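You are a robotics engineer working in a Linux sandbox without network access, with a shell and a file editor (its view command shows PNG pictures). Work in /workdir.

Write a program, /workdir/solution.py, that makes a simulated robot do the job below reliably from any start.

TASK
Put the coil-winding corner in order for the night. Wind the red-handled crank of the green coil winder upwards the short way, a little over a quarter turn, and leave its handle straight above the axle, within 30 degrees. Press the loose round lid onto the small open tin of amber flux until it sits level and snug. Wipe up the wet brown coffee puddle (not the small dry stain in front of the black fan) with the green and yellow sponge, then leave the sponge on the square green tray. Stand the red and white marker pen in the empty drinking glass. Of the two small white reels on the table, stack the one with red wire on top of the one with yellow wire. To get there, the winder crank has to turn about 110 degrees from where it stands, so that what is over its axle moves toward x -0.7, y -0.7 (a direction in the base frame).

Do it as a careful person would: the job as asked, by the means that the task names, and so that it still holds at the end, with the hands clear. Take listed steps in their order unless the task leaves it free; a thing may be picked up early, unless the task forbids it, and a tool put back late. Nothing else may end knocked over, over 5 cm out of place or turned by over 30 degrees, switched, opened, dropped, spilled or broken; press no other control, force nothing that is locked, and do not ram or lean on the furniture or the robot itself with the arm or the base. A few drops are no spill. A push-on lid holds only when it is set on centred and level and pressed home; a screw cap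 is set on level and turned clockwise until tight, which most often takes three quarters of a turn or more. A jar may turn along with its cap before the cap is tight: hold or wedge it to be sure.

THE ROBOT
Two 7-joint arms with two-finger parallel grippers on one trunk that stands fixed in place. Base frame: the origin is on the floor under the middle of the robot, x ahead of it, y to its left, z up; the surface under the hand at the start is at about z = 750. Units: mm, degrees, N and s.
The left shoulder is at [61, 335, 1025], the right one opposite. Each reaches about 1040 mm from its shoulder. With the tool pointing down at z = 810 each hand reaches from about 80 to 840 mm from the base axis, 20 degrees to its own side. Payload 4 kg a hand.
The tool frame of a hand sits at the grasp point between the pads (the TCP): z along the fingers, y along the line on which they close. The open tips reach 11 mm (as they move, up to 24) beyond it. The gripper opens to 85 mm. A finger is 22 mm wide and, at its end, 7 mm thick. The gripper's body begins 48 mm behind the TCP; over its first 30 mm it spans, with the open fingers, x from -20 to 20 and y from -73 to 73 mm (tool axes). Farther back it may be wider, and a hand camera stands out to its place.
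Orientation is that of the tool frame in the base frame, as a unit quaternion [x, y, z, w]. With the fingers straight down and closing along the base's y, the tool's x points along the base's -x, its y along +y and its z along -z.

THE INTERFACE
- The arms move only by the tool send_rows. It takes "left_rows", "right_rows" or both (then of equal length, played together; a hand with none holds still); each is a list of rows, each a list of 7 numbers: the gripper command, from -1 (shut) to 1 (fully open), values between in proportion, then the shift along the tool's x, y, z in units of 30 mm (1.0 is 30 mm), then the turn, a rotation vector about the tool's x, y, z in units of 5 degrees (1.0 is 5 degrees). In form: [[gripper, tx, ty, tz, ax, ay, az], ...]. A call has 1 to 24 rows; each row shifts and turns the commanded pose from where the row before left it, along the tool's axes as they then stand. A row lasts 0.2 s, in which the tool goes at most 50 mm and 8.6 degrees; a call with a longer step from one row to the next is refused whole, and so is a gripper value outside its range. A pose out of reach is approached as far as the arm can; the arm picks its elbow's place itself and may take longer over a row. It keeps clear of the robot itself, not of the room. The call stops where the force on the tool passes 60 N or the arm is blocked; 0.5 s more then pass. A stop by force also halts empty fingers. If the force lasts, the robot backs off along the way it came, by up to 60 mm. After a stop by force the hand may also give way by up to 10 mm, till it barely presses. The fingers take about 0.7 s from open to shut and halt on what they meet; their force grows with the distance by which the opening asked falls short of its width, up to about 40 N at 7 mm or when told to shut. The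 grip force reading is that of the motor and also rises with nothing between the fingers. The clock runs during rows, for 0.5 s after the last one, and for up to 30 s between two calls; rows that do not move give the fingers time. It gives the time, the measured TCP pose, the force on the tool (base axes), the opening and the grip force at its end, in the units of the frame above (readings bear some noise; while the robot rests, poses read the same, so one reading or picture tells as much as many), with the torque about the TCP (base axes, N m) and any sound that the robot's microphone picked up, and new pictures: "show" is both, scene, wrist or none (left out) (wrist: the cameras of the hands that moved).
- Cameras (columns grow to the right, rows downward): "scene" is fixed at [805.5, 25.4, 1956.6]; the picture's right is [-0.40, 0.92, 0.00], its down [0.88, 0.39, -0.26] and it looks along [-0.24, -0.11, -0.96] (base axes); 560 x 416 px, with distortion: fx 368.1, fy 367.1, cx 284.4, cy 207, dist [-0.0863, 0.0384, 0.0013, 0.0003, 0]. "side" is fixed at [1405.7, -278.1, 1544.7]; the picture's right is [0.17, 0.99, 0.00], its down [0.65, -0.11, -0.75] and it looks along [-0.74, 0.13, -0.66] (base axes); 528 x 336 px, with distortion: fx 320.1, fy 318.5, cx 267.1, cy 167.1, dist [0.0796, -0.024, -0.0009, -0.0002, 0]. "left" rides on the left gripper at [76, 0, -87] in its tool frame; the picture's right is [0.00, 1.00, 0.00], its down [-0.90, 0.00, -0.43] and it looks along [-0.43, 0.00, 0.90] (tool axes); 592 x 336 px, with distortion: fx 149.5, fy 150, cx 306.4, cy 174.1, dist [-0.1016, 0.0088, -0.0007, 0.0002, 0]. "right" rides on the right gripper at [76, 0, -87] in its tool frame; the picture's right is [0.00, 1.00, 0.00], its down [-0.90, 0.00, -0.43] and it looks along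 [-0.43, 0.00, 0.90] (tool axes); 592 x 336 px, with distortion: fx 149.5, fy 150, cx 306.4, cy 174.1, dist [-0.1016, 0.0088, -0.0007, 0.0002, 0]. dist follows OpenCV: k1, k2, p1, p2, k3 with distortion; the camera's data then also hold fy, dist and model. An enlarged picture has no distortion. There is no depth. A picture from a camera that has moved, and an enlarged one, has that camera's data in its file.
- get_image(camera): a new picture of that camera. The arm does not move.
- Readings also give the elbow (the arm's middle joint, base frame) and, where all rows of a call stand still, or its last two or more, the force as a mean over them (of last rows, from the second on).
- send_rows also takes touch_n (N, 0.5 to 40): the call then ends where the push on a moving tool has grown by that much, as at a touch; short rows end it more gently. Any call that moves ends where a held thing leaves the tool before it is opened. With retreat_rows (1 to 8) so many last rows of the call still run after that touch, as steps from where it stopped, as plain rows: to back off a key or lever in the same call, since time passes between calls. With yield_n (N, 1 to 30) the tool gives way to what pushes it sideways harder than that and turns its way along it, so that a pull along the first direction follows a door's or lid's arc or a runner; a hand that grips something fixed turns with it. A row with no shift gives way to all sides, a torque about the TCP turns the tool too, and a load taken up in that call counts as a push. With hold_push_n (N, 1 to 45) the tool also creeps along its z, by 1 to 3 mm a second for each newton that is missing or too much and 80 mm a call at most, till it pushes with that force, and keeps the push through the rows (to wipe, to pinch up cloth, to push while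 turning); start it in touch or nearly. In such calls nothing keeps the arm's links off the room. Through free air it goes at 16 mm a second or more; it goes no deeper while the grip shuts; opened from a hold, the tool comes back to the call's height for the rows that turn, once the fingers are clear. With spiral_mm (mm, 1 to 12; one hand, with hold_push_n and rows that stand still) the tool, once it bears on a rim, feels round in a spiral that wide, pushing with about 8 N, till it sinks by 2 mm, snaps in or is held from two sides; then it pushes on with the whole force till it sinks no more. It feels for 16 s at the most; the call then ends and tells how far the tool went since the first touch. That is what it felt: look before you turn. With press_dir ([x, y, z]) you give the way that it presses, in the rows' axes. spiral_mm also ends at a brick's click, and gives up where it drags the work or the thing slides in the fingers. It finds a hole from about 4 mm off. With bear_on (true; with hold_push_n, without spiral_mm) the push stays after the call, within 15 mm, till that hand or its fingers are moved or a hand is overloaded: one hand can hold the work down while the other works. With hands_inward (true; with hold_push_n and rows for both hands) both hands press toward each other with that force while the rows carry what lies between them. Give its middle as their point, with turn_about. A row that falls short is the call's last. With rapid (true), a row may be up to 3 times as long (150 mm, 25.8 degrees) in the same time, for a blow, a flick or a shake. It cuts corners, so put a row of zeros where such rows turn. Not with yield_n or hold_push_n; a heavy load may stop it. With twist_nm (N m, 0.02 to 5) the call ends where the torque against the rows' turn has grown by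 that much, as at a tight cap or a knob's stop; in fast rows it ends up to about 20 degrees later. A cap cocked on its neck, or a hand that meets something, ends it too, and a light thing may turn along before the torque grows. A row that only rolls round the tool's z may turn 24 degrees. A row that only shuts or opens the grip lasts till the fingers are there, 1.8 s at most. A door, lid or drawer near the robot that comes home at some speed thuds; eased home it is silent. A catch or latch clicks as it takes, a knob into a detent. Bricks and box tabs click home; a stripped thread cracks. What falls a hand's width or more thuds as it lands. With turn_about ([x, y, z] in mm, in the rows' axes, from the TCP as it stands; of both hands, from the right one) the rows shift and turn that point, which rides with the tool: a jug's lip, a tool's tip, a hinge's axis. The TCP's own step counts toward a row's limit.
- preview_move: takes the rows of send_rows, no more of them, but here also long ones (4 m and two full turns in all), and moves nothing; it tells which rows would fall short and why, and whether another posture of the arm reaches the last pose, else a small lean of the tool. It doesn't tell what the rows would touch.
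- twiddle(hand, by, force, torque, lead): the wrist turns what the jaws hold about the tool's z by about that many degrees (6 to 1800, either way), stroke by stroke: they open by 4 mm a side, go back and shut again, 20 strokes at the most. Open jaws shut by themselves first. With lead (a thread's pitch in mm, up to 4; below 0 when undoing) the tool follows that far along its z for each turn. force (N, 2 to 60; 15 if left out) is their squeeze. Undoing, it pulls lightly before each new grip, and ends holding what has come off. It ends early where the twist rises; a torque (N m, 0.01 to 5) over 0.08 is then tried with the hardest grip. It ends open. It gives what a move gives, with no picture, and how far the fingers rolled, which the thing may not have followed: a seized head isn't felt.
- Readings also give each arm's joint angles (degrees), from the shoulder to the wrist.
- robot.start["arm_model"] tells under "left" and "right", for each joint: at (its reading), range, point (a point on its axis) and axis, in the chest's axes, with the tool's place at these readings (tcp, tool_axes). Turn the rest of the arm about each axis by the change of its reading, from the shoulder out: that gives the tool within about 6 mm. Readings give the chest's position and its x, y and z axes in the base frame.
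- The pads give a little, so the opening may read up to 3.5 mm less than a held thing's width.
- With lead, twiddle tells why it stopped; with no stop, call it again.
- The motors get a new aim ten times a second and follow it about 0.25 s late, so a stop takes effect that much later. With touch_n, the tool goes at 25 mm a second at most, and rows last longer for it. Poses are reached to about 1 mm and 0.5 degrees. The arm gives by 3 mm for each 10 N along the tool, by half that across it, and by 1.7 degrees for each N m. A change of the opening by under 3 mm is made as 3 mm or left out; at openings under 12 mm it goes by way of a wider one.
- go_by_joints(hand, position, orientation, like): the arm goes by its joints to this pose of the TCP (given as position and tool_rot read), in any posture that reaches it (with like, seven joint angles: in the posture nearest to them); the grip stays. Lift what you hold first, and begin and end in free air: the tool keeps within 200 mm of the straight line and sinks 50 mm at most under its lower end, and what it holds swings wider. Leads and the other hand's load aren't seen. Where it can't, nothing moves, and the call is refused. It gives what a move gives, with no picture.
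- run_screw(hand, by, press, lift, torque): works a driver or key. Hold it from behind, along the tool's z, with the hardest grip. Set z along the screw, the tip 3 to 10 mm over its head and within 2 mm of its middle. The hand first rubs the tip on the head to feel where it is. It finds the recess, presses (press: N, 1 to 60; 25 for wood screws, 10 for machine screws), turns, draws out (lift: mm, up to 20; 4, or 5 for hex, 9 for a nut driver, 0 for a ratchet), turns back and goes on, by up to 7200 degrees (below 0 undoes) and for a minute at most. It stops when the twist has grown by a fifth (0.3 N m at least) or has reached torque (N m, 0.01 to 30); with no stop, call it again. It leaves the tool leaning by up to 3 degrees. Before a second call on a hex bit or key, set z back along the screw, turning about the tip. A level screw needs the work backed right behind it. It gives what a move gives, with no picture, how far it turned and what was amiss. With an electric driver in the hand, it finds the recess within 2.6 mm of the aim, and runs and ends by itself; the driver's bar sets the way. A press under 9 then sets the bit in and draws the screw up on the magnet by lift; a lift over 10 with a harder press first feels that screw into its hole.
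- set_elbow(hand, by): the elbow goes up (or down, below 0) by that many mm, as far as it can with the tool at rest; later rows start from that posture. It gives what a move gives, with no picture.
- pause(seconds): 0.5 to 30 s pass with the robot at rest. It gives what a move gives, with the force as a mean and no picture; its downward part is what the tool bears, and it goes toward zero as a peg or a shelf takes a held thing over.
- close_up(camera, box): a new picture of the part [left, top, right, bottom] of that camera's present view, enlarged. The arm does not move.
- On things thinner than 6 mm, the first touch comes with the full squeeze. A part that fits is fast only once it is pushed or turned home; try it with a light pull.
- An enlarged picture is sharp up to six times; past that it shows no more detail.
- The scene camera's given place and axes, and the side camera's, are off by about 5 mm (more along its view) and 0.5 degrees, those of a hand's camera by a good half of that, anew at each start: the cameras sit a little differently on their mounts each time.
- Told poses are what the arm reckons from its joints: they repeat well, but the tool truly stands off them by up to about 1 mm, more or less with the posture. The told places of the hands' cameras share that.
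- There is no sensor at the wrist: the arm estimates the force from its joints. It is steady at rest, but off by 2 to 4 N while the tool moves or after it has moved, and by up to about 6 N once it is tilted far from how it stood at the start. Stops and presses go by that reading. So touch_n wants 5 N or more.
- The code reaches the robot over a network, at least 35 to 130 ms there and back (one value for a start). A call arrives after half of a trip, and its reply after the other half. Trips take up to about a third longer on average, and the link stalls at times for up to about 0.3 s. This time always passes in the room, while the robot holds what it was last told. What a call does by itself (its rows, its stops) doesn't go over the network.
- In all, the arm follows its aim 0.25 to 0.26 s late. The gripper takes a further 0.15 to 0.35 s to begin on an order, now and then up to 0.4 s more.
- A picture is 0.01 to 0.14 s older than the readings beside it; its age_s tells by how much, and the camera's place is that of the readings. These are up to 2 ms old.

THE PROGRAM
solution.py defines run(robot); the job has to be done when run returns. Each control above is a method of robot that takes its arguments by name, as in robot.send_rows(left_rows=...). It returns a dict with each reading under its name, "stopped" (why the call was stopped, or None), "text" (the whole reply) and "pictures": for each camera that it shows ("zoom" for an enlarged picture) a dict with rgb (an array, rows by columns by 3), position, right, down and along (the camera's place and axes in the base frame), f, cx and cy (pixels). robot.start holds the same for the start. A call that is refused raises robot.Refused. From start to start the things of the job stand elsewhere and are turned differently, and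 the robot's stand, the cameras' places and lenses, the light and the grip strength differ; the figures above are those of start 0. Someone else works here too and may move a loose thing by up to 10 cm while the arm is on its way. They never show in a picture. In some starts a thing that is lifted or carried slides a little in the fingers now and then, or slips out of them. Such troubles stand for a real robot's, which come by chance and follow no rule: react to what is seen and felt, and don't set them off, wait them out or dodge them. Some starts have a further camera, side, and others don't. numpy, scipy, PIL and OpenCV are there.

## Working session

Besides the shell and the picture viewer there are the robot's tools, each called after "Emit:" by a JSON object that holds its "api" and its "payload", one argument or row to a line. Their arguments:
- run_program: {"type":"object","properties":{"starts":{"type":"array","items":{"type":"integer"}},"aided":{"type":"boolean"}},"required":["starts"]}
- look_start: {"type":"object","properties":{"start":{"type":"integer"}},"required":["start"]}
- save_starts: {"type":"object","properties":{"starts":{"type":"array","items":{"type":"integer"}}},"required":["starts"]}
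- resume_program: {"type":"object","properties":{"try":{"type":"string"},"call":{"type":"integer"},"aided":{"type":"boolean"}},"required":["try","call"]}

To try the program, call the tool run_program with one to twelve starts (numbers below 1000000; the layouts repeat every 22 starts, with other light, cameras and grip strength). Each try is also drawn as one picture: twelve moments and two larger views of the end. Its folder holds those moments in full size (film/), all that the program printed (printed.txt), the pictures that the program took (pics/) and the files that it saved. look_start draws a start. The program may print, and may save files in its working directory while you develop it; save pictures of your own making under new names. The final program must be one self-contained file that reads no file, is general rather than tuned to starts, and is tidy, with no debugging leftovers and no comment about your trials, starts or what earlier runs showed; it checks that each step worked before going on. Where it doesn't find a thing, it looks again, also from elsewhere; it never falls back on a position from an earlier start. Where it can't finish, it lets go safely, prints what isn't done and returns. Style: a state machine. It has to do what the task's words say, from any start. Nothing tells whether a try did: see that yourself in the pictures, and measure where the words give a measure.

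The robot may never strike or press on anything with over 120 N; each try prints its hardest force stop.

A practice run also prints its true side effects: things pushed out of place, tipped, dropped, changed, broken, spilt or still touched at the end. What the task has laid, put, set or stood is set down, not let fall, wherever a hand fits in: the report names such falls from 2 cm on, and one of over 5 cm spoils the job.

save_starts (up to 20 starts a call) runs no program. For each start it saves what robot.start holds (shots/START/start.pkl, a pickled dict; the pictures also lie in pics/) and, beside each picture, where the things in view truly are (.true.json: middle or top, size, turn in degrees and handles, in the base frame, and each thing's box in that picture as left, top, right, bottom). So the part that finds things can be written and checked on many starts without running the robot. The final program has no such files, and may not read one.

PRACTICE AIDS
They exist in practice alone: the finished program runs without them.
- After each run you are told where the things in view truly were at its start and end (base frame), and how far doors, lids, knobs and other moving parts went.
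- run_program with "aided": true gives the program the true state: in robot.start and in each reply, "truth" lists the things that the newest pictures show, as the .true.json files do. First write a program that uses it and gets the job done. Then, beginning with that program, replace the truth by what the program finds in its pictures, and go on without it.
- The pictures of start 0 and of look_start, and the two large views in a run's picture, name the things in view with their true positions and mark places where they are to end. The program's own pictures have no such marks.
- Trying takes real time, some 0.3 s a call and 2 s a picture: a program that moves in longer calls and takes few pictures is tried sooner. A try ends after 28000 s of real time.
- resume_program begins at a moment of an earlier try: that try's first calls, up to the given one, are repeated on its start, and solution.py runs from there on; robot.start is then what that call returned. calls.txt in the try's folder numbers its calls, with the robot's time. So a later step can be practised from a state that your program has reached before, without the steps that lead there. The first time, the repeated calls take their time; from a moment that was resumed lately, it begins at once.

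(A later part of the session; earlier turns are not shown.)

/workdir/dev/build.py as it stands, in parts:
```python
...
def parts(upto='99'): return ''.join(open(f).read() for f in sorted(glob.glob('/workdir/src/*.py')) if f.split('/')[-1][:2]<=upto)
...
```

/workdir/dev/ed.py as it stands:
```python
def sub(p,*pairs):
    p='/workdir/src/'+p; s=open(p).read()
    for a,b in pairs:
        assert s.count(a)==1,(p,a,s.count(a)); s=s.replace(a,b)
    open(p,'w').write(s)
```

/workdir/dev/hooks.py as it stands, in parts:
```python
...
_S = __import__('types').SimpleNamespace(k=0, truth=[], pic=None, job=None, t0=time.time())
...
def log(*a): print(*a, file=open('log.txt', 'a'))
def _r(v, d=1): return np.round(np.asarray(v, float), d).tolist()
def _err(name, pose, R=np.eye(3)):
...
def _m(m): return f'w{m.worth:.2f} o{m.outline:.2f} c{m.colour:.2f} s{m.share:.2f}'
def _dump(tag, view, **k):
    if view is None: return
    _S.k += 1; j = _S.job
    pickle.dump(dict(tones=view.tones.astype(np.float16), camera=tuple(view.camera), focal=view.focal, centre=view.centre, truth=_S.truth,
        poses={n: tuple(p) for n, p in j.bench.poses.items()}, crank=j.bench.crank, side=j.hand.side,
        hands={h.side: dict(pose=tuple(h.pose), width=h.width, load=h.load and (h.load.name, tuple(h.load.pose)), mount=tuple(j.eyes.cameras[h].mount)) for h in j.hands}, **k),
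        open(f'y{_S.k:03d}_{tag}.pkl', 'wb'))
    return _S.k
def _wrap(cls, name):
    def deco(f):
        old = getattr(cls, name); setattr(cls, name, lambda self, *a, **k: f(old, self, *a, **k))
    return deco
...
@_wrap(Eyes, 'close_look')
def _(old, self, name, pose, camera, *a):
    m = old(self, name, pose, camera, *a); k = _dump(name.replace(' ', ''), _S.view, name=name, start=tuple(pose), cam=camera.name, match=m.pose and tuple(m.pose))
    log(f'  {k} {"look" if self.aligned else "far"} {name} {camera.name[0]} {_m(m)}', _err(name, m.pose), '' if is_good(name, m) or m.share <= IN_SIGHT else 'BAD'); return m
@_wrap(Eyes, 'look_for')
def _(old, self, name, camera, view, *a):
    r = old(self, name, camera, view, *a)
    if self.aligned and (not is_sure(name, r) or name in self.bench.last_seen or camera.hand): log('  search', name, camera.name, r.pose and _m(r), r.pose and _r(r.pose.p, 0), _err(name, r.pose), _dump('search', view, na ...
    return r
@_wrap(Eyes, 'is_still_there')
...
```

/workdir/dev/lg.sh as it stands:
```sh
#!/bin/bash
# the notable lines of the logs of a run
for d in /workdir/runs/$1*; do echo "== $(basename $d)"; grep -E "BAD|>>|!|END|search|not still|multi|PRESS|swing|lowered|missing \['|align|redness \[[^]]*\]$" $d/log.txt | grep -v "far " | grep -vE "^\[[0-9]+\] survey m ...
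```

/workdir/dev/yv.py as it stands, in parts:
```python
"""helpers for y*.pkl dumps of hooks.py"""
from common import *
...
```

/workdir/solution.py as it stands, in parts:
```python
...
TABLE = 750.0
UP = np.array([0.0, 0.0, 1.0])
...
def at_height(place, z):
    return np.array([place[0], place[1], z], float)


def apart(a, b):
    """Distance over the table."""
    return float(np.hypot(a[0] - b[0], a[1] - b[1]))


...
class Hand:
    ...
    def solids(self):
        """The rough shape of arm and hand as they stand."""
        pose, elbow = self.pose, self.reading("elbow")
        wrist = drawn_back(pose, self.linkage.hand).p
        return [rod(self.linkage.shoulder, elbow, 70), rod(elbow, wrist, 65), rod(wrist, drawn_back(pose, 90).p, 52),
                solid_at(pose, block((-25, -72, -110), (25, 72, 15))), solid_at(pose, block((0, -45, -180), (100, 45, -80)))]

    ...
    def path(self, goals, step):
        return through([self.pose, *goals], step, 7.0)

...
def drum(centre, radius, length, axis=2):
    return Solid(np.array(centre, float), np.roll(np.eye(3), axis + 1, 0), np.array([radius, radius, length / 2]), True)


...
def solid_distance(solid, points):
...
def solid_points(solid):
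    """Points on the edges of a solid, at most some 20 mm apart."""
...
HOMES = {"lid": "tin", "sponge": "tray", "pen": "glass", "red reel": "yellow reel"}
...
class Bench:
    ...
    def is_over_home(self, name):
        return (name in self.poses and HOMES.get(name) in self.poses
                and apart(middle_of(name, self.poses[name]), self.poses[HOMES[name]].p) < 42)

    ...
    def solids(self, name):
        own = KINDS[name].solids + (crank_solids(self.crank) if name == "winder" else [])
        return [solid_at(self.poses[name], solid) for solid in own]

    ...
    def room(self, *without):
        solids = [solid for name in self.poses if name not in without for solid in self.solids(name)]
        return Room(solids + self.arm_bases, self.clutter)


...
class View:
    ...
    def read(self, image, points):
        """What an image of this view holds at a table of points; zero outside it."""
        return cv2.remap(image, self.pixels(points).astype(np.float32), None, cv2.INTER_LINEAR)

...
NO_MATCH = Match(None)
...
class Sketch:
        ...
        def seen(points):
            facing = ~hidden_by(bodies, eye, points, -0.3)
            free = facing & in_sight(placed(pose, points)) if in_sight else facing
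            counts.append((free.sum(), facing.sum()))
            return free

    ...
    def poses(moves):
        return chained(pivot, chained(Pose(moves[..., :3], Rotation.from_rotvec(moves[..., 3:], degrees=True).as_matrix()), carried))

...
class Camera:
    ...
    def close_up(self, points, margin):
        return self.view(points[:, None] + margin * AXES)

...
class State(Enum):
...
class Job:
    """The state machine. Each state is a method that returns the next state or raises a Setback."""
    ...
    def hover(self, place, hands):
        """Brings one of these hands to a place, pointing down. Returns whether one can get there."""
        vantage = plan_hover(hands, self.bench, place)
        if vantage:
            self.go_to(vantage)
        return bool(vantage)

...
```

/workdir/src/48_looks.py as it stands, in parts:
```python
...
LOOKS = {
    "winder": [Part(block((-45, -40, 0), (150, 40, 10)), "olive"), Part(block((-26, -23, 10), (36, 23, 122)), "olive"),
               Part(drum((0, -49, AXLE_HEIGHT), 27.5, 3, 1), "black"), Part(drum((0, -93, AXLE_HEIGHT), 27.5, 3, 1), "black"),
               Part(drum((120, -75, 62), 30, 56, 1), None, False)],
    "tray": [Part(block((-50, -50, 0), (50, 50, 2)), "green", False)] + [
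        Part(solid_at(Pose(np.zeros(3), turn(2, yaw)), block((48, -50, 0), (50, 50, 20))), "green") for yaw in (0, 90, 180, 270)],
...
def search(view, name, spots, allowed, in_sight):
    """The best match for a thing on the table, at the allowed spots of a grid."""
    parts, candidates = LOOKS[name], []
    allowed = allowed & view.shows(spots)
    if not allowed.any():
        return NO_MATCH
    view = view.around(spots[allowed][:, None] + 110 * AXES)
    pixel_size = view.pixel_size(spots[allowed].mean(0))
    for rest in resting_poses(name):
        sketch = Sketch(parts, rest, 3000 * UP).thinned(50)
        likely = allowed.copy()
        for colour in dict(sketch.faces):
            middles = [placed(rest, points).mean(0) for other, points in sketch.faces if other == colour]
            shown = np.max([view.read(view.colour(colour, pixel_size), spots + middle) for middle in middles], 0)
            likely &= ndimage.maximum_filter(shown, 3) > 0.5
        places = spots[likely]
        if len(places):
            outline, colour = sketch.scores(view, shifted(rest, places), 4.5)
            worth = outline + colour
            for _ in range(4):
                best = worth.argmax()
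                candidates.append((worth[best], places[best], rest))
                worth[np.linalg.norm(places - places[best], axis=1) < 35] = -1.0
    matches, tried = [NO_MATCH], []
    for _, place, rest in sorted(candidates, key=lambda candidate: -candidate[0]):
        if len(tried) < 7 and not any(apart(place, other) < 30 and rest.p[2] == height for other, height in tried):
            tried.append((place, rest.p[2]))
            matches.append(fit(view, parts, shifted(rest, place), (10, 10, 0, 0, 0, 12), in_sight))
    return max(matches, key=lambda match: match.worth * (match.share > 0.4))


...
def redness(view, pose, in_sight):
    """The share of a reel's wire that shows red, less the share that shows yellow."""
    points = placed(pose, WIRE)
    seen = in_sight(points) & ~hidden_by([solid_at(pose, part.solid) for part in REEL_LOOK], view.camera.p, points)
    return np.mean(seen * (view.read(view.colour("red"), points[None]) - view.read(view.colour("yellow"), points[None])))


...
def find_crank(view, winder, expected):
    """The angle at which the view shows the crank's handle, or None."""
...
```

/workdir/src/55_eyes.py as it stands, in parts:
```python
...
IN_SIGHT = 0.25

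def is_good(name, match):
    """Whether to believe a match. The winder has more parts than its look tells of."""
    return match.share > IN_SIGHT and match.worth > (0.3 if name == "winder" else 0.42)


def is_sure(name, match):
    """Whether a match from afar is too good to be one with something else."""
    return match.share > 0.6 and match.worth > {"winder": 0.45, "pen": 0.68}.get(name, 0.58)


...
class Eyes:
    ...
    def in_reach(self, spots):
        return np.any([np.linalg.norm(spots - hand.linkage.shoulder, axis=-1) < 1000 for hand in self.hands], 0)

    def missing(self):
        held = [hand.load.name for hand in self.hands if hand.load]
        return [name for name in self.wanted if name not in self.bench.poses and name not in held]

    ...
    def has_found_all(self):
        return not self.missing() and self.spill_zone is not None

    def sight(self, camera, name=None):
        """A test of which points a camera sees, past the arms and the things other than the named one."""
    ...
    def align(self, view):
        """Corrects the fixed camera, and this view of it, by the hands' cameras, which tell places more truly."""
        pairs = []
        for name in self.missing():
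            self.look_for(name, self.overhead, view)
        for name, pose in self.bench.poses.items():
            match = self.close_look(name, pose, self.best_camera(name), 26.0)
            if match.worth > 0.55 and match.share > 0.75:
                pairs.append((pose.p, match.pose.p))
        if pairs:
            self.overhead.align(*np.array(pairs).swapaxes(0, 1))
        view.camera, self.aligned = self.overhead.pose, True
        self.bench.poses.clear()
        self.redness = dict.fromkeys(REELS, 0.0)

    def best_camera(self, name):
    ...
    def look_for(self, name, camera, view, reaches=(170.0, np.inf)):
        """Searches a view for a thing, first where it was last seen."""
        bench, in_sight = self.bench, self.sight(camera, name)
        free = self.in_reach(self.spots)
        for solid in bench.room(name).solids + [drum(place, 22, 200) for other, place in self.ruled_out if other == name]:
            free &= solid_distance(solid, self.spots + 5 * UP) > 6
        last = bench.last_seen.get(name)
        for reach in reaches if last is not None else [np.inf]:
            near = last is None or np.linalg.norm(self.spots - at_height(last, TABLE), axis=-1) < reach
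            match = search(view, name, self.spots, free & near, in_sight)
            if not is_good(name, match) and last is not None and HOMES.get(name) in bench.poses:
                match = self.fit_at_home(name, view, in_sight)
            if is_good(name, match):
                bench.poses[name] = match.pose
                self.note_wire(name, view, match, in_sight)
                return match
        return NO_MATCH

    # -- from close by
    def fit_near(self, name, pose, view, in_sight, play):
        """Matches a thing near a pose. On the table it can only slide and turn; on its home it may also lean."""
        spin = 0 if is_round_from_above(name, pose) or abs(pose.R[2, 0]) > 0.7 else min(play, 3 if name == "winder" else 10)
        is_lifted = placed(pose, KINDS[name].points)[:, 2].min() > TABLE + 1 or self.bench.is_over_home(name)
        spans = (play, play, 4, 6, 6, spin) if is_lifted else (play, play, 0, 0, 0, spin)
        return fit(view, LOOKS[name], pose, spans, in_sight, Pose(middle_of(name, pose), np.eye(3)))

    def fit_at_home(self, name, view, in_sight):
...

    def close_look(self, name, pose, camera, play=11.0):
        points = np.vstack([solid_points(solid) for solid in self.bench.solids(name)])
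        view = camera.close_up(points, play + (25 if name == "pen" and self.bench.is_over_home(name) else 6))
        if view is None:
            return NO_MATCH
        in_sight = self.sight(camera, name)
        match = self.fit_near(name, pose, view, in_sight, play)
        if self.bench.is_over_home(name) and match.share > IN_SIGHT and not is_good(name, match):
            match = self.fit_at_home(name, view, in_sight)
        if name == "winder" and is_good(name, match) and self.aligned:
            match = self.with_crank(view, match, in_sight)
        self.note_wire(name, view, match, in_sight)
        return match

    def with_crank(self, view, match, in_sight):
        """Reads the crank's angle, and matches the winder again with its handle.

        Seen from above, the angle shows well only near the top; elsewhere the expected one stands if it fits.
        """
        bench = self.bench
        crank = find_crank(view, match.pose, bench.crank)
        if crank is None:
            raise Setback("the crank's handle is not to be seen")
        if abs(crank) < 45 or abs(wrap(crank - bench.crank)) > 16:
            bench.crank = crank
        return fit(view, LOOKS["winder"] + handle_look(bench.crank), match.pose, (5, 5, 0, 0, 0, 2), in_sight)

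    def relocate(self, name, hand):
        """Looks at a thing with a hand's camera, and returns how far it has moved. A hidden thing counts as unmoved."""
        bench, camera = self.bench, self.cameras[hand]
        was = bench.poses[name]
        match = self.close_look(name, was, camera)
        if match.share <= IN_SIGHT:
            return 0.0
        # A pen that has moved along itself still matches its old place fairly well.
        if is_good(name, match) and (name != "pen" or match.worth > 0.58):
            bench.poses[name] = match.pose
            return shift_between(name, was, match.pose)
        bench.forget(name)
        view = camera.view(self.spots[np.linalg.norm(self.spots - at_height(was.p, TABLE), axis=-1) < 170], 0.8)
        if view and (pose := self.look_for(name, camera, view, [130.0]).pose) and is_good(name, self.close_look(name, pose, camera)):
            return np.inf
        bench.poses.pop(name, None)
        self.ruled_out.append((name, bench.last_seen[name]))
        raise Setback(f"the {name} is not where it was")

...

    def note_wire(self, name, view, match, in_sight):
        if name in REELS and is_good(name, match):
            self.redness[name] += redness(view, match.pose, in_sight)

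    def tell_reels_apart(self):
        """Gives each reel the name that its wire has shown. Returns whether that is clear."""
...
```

```bash
cd /workdir/dev; cp -r ../src ../bak/src_0915; python3 - <<'EOF'
from ed import sub
sub('../src/55_eyes.py',
('''def is_good(name, match):
    """Whether to believe a match. The winder has more parts than its look tells of."""
''','''def is_good(name, match):
    """Whether a match is good enough to follow a thing by. The winder has more parts than its look tells of."""
'''),
('''    """Whether a match from afar is too good to be one with something else."""
    return match.share > 0.6 and match.worth > {"winder": 0.45, "pen": 0.68}.get(name, 0.58)
''','''    """Whether a match in an enlarged picture is too good to be one with something else."""
    outline, worth = {"winder": (0.28, 0.44), "sponge": (0.42, 0.58), "pen": (0.58, 0.68)}.get(name, (0.55, 0.55))
    return match.share > 0.3 and match.outline > outline and match.worth > worth
'''),
('''            match = self.close_look(name, pose, self.best_camera(name), 26.0)
''','''            match = self.close_look(name, self.best_camera(name), 26.0)
'''),
('''        for name in self.missing():
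            match = self.look_for(name, camera, view)
            if name in self.bench.poses and not is_sure(name, match):
                self.doubtful.append(name)
''','''        for name in self.missing():
            self.look_for(name, camera, view)
'''),
('''        """Searches a view for a thing, first where it was last seen."""
        bench, in_sight = self.bench, self.sight(camera, name)
        free = self.in_reach(self.spots)
        for solid in bench.room(name).solids + [drum(place, 22, 200) for other, place in self.ruled_out if other == name]:
            free &= solid_distance(solid, self.spots + 5 * UP) > 6
        last = bench.last_seen.get(name)
        for reach in reaches if last is not None else [np.inf]:
            near = last is None or np.linalg.norm(self.spots - at_height(last, TABLE), axis=-1) < reach
            match = search(view, name, self.spots, free & near, in_sight)
            if not is_good(name, match) and last is not None and HOMES.get(name) in bench.poses:
                match = self.fit_at_home(name, view, in_sight)
            if is_good(name, match):
                bench.poses[name] = match.pose
                self.note_wire(name, view, match, in_sight)
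                return match
        return NO_MATCH
''','''        """Searches a view for a thing, and checks the best matches in enlarged pictures. Returns whether it is found."""
        for match in self.candidates(name, camera, view, reaches):
            if is_good(name, match):
                self.bench.poses[name] = match.pose
                match = self.close_look(name, camera)
                if is_good(name, match) if self.bench.is_over_home(name) else is_sure(name, match):
                    self.bench.poses[name] = match.pose
                    return True
                del self.bench.poses[name]
        return False

    def candidates(self, name, camera, view, reaches):
        """Matches for a thing: first those near where it was last seen, and the one at its home."""
        bench, in_sight = self.bench, self.sight(camera, name)
        free = self.in_reach(self.spots)
        for solid in bench.room(name).solids + [drum(place, 22, 200) for other, place in self.ruled_out if other == name]:
            free &= solid_distance(solid, self.spots + 5 * UP) > 6
        last = bench.last_seen.get(name)
        for reach in reaches if last is not None else [np.inf]:
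            near = last is None or np.linalg.norm(self.spots - at_height(last, TABLE), axis=-1) < reach
            yield from search(view, name, self.spots, free & near, in_sight)[:3]
            if last is not None and HOMES.get(name) in bench.poses:
                yield self.fit_at_home(name, view, in_sight)
'''),
('''    def close_look(self, name, pose, camera, play=11.0):
        points = np.vstack([solid_points(solid) for solid in self.bench.solids(name)])
        view = camera.close_up(points, play + (25 if name == "pen" and self.bench.is_over_home(name) else 6))
        if view is None:
            return NO_MATCH
        in_sight = self.sight(camera, name)
        match = self.fit_near(name, pose, view, in_sight, play)
        if self.bench.is_over_home(name) and match.share > IN_SIGHT and not is_good(name, match):
            match = self.fit_at_home(name, view, in_sight)
        if name == "winder" and is_good(name, match) and self.aligned:
            match = self.with_crank(view, match, in_sight)
        self.note_wire(name, view, match, in_sight)
        return match

    def with_crank(self, view, match, in_sight):
        """Reads the crank's angle, and matches the winder again with its handle.

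        Seen from above, the angle shows well only near the top; elsewhere the expected one stands if it fits.
        """
        bench = self.bench
        crank = find_crank(view, match.pose, bench.crank)
''','''    def close_view(self, name, camera, margin):
        return camera.close_up(np.vstack([solid_points(solid) for solid in self.bench.solids(name)]), margin)

    def close_look(self, name, camera, play=11.0):
        """Matches a thing in an enlarged picture of the place where it is thought to be."""
        at_home = self.bench.is_over_home(name)
        view = self.close_view(name, camera, play + (25 if name == "pen" and at_home else 6))
        if view is None:
            return NO_MATCH
        in_sight = self.sight(camera, name)
        match = self.fit_near(name, self.bench.poses[name], view, in_sight, play)
        if at_home and match.share > IN_SIGHT and not is_good(name, match):
            match = self.fit_at_home(name, view, in_sight)
        if name in REELS and is_sure(name, match):
            self.redness[name] += redness(view, match.pose, in_sight)
        return match

    def with_crank(self, match, camera):
        """Reads the crank's angle, and matches the winder again with its handle.

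        Seen from above, the angle shows well only near the top; elsewhere the expected one stands if it fits.
        """
        bench, view = self.bench, self.close_view("winder", camera, 17.0)
        crank = find_crank(view, match.pose, bench.crank)
'''),
('''match.pose, (5, 5, 0, 0, 0, 2), in_sight)''','''match.pose, (5, 5, 0, 0, 0, 2), self.sight(camera, "winder"))'''),
('''        match = self.close_look(name, was, camera)
        if match.share <= IN_SIGHT:
            return 0.0
''','''        match = self.close_look(name, camera)
        if match.share <= IN_SIGHT:
            return 0.0
        if name == "winder" and is_good(name, match):
            match = self.with_crank(match, camera)
'''),
('''        if view and (pose := self.look_for(name, camera, view, [130.0]).pose) and is_good(name, self.close_look(name, pose, camera)):
            return np.inf
        bench.poses.pop(name, None)
''','''        if view and self.look_for(name, camera, view, [130.0]):
            return np.inf
'''),
('''    def note_wire(self, name, view, match, in_sight):
        if name in REELS and is_good(name, match):
            self.redness[name] += redness(view, match.pose, in_sight)

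''',''),
)
sub('../src/48_looks.py',
('"""The best match for a thing on the table, at the allowed spots of a grid."""','"""Matches for a thing on the table, at the allowed spots of a grid, the best first."""'),
('''    if not allowed.any():
        return NO_MATCH
''','''    if not allowed.any():
        return []
'''),
('matches, tried = [NO_MATCH], []','matches, tried = [], []'),
('''    return max(matches, key=lambda match: match.worth * (match.share > 0.4))
''','''    return sorted((match for match in matches if match.share > 0.33), key=lambda match: -match.worth)
'''))
sub('hooks.py',
('''def _(old, self, name, pose, camera, *a):
    m = old(self, name, pose, camera, *a); k = _dump(name.replace(' ', ''), _S.view, name=name, start=tuple(pose), cam=camera.name, match=m.pose and tuple(m.pose))
    log(f'  {k} {"look" if self.aligned else "far"} {name} {camera.name[0]} {_m(m)}', _err(name, m.pose), '' if is_good(name, m) or m.share <= IN_SIGHT else 'BAD'); return m
''','''def _(old, self, name, camera, *a):
    pose = self.bench.poses[name]; m = old(self, name, camera, *a)
    kind = 'pre' if getattr(_S, 'searching', 0) and not self.aligned else 'check' if getattr(_S, 'searching', 0) else "look" if self.aligned else "far"
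    if kind == 'pre': return m
    k = _dump(name.replace(' ', ''), _S.view, name=name, start=tuple(pose), cam=camera.name, match=m.pose and tuple(m.pose))
    log(f'  {k} {kind} {name} {camera.name[0]} {_m(m)}', _err(name, m.pose), 'REJECTED ' + str(_r(pose.p, 0)) if kind == 'check' and not is_sure(name, m) else '' if is_good(name, m) or m.share <= IN_SIGHT else 'BAD'); return m
@_wrap(Eyes, 'with_crank')
def _(old, self, *a):
    m = old(self, *a); log('  crank', _m(m), _err('winder', m.pose)); return m
'''),
('''    r = old(self, name, camera, view, *a)
    if self.aligned and (not is_sure(name, r) or name in self.bench.last_seen or camera.hand): log('  search', name, camera.name, r.pose and _m(r), r.pose and _r(r.pose.p, 0), _err(name, r.pose), _dump('search', view, name=name, cam=camera.name))
''','''    _S.searching = 1; r = old(self, name, camera, view, *a); _S.searching = 0
    if self.aligned and (not r or name in self.bench.last_seen or camera.hand): log('  search', name, camera.name, r and _r(self.bench.poses[name].p, 0), _dump('search', view, name=name, cam=camera.name))
'''))
EOF
cat > probe.py <<'EOF'
# ---- probe of false candidates (development only)
def _probe(job, camera, view):
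    E = job.eyes; b = job.bench; real = dict(b.poses); red = dict(E.redness)
    for name in list(LOOKS)[:-1]:
        if name not in real or (name in REELS and not all(r in real for r in REELS)): continue
        b.poses.clear(); b.poses.update({k: v for k, v in real.items() if k == 'winder' and name != k})
        free = E.in_reach(E.spots)
        for n in (REELS if name in REELS else [name]): free &= np.linalg.norm(E.spots - real[n].p, axis=-1) > (130 if name == 'winder' else 75)
        for m in search(view, name, E.spots, free, E.sight(camera, name))[:2]:
            if not is_good(name, m): continue
            b.poses[name] = m.pose; _S.searching = 1; E.aligned = False
            c = E.close_look(name, camera); E.aligned = True; _S.searching = 0; del b.poses[name]
            what = min(real, key=lambda k: apart(real[k].p, m.pose.p)); w = real.get('winder')
            what = what if apart(real[what].p, m.pose.p) < 50 else w and _r(((m.pose.p - w.p) @ w.R)[:2], 0)
            log('FALSE', name, camera.name[0], _m(m), '->', _m(c), what, _dump('false', _S.view, name=name, start=tuple(m.pose), cam=camera.name, match=c.pose and tuple(c.pose)) if is_sure(name, c) else '')
    b.poses.clear(); b.poses.update(real); E.redness = red
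def _choose(self):
    E = self.eyes; log(f'[{self.link.readings["t"]:.0f}] FOUND ALL' if E.has_found_all() else 'NOT FOUND')
    _probe(self, E.overhead, E.overhead.view(E.spots[E.in_reach(E.spots)], 0.36))
    for name in ('winder', 'pen'):
        if name in self.bench.poses and self.hover(at_height(self.bench.poses[name].p, 1020.0), self.hands):
            place = self.bench.poses[name].p; cam = E.cameras[self.hand]
            _probe(self, cam, cam.view(E.spots[np.linalg.norm(E.spots - place, axis=-1) < 280], 0.5))
    return State.END
Job.choose = _choose
EOF
cat build.py; python3 build.py hooks.py probe.py; tail -3 ../solution.py
```

```text
import glob,sys
def parts(upto='99'): return ''.join(open(f).read() for f in sorted(glob.glob('/workdir/src/*.py')) if f.split('/')[-1][:2]<=upto)
def core(upto='99'):
    import types; m=types.ModuleType('core'); sys.modules['core']=m; open('/tmp/core.py','w').write(parts(upto)); exec(compile(parts(upto),'/tmp/core.py','exec'),m.__dict__); return m
if __name__=='__main__':
    s=parts(sys.argv[2] if len(sys.argv)>2 else '99')
    if len(sys.argv)>1: s+='\n\n'+open(sys.argv[1]).read()
    open('/workdir/solution.py','w').write(s)
def _(old, self, name, *a):
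    v = old(self, name, *a); R = v.goal.R
    log(f'  grip {name} {v.hand.side} p{-np.degrees(np.arcsin(R[2, 0])):.0f} r{np.degrees(np.arcsin(R[2, 1])):.0f} cost{v.cost:.1f} gap{self.bench.room(name).hand_gap(v.goal, KINDS[name].opening):.0f}'); return vTraceback (most recent call last):
  File "<stdin>", line 143, in <module>
  File "/workdir/dev/ed.py", line 2, in sub
    p='/workdir/src/'+p; s=open(p).read()
                           ~~~~^^^
FileNotFoundError: [Errno 2] No such file or directory: '/workdir/src/hooks.py'
```

```bash
cd /workdir/dev; cat ed.py; python3 - <<'EOF'
from ed import sub
sub('../dev/hooks.py',
('''def _(old, self, name, pose, camera, *a):
    m = old(self, name, pose, camera, *a); k = _dump(name.replace(' ', ''), _S.view, name=name, start=tuple(pose), cam=camera.name, match=m.pose and tuple(m.pose))
    log(f'  {k} {"look" if self.aligned else "far"} {name} {camera.name[0]} {_m(m)}', _err(name, m.pose), '' if is_good(name, m) or m.share <= IN_SIGHT else 'BAD'); return m
''','''def _(old, self, name, camera, *a):
    pose = self.bench.poses[name]; m = old(self, name, camera, *a)
    kind = 'pre' if getattr(_S, 'searching', 0) and not self.aligned else 'check' if getattr(_S, 'searching', 0) else "look" if self.aligned else "far"
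    if kind == 'pre': return m
    k = _dump(name.replace(' ', ''), _S.view, name=name, start=tuple(pose), cam=camera.name, match=m.pose and tuple(m.pose))
    log(f'  {k} {kind} {name} {camera.name[0]} {_m(m)}', _err(name, m.pose), 'REJECTED ' + str(_r(pose.p, 0)) if kind == 'check' and not is_sure(name, m) else '' if is_good(name, m) or m.share <= IN_SIGHT else 'BAD'); return m
@_wrap(Eyes, 'with_crank')
def _(old, self, *a):
    m = old(self, *a); log('  crank', _m(m), _err('winder', m.pose)); return m
'''),
('''    r = old(self, name, camera, view, *a)
    if self.aligned and (not is_sure(name, r) or name in self.bench.last_seen or camera.hand): log('  search', name, camera.name, r.pose and _m(r), r.pose and _r(r.pose.p, 0), _err(name, r.pose), _dump('search', view, name=name, cam=camera.name))
''','''    _S.searching = 1; r = old(self, name, camera, view, *a); _S.searching = 0
    if self.aligned and (not r or name in self.bench.last_seen or camera.hand): log('  search', name, camera.name, r and _r(self.bench.poses[name].p, 0), _dump('search', view, name=name, cam=camera.name))
'''))
sub('../dev/build.py',('''    s=parts(sys.argv[2] if len(sys.argv)>2 else '99')
    if len(sys.argv)>1: s+='\\n\\n'+open(sys.argv[1]).read()''','''    s=parts()
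    for f in sys.argv[1:]: s+='\\n\\n'+open(f).read()'''))
sub('../dev/lg.sh',('BAD|>>','BAD|REJECTED|>>'))
EOF
python3 build.py hooks.py probe.py; tail -3 ../solution.py; python3 -c "import sys; sys.path.insert(0,'/workdir'); import solution"; grep -n "is_sure\|note_wire\|doubtful" ../src/*.py; du -sh ../runs; df -h /workdir | tail -1
```

```text
def sub(p,*pairs):
    p='/workdir/src/'+p; s=open(p).read()
    for a,b in pairs:
        assert s.count(a)==1,(p,a,s.count(a)); s=s.replace(a,b)
    open(p,'w').write(s)
            _probe(self, cam, cam.view(E.spots[np.linalg.norm(E.spots - place, axis=-1) < 280], 0.5))
    return State.END
Job.choose = _choose
../src/55_eyes.py:13:def is_sure(name, match):
../src/55_eyes.py:40:        self.doubtful = []
../src/55_eyes.py:92:        self.doubtful = [name for name in self.wanted if name in bench.poses and not self.is_still_there(name, view)]
../src/55_eyes.py:93:        for name in [name for name in self.doubtful if name != "winder" and not bench.is_over_home(name)]:
../src/55_eyes.py:95:            self.doubtful.remove(name)
../src/55_eyes.py:166:                if is_good(name, match) if self.bench.is_over_home(name) else is_sure(name, match):
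../src/55_eyes.py:216:        if name in REELS and is_sure(name, match):
../src/60_job.py:97:        while self.eyes.doubtful:
../src/60_job.py:98:            self.inspect(self.eyes.doubtful.pop())
4.5G	../runs
/dev/vda        252G  6.0G   76G   8% /
```

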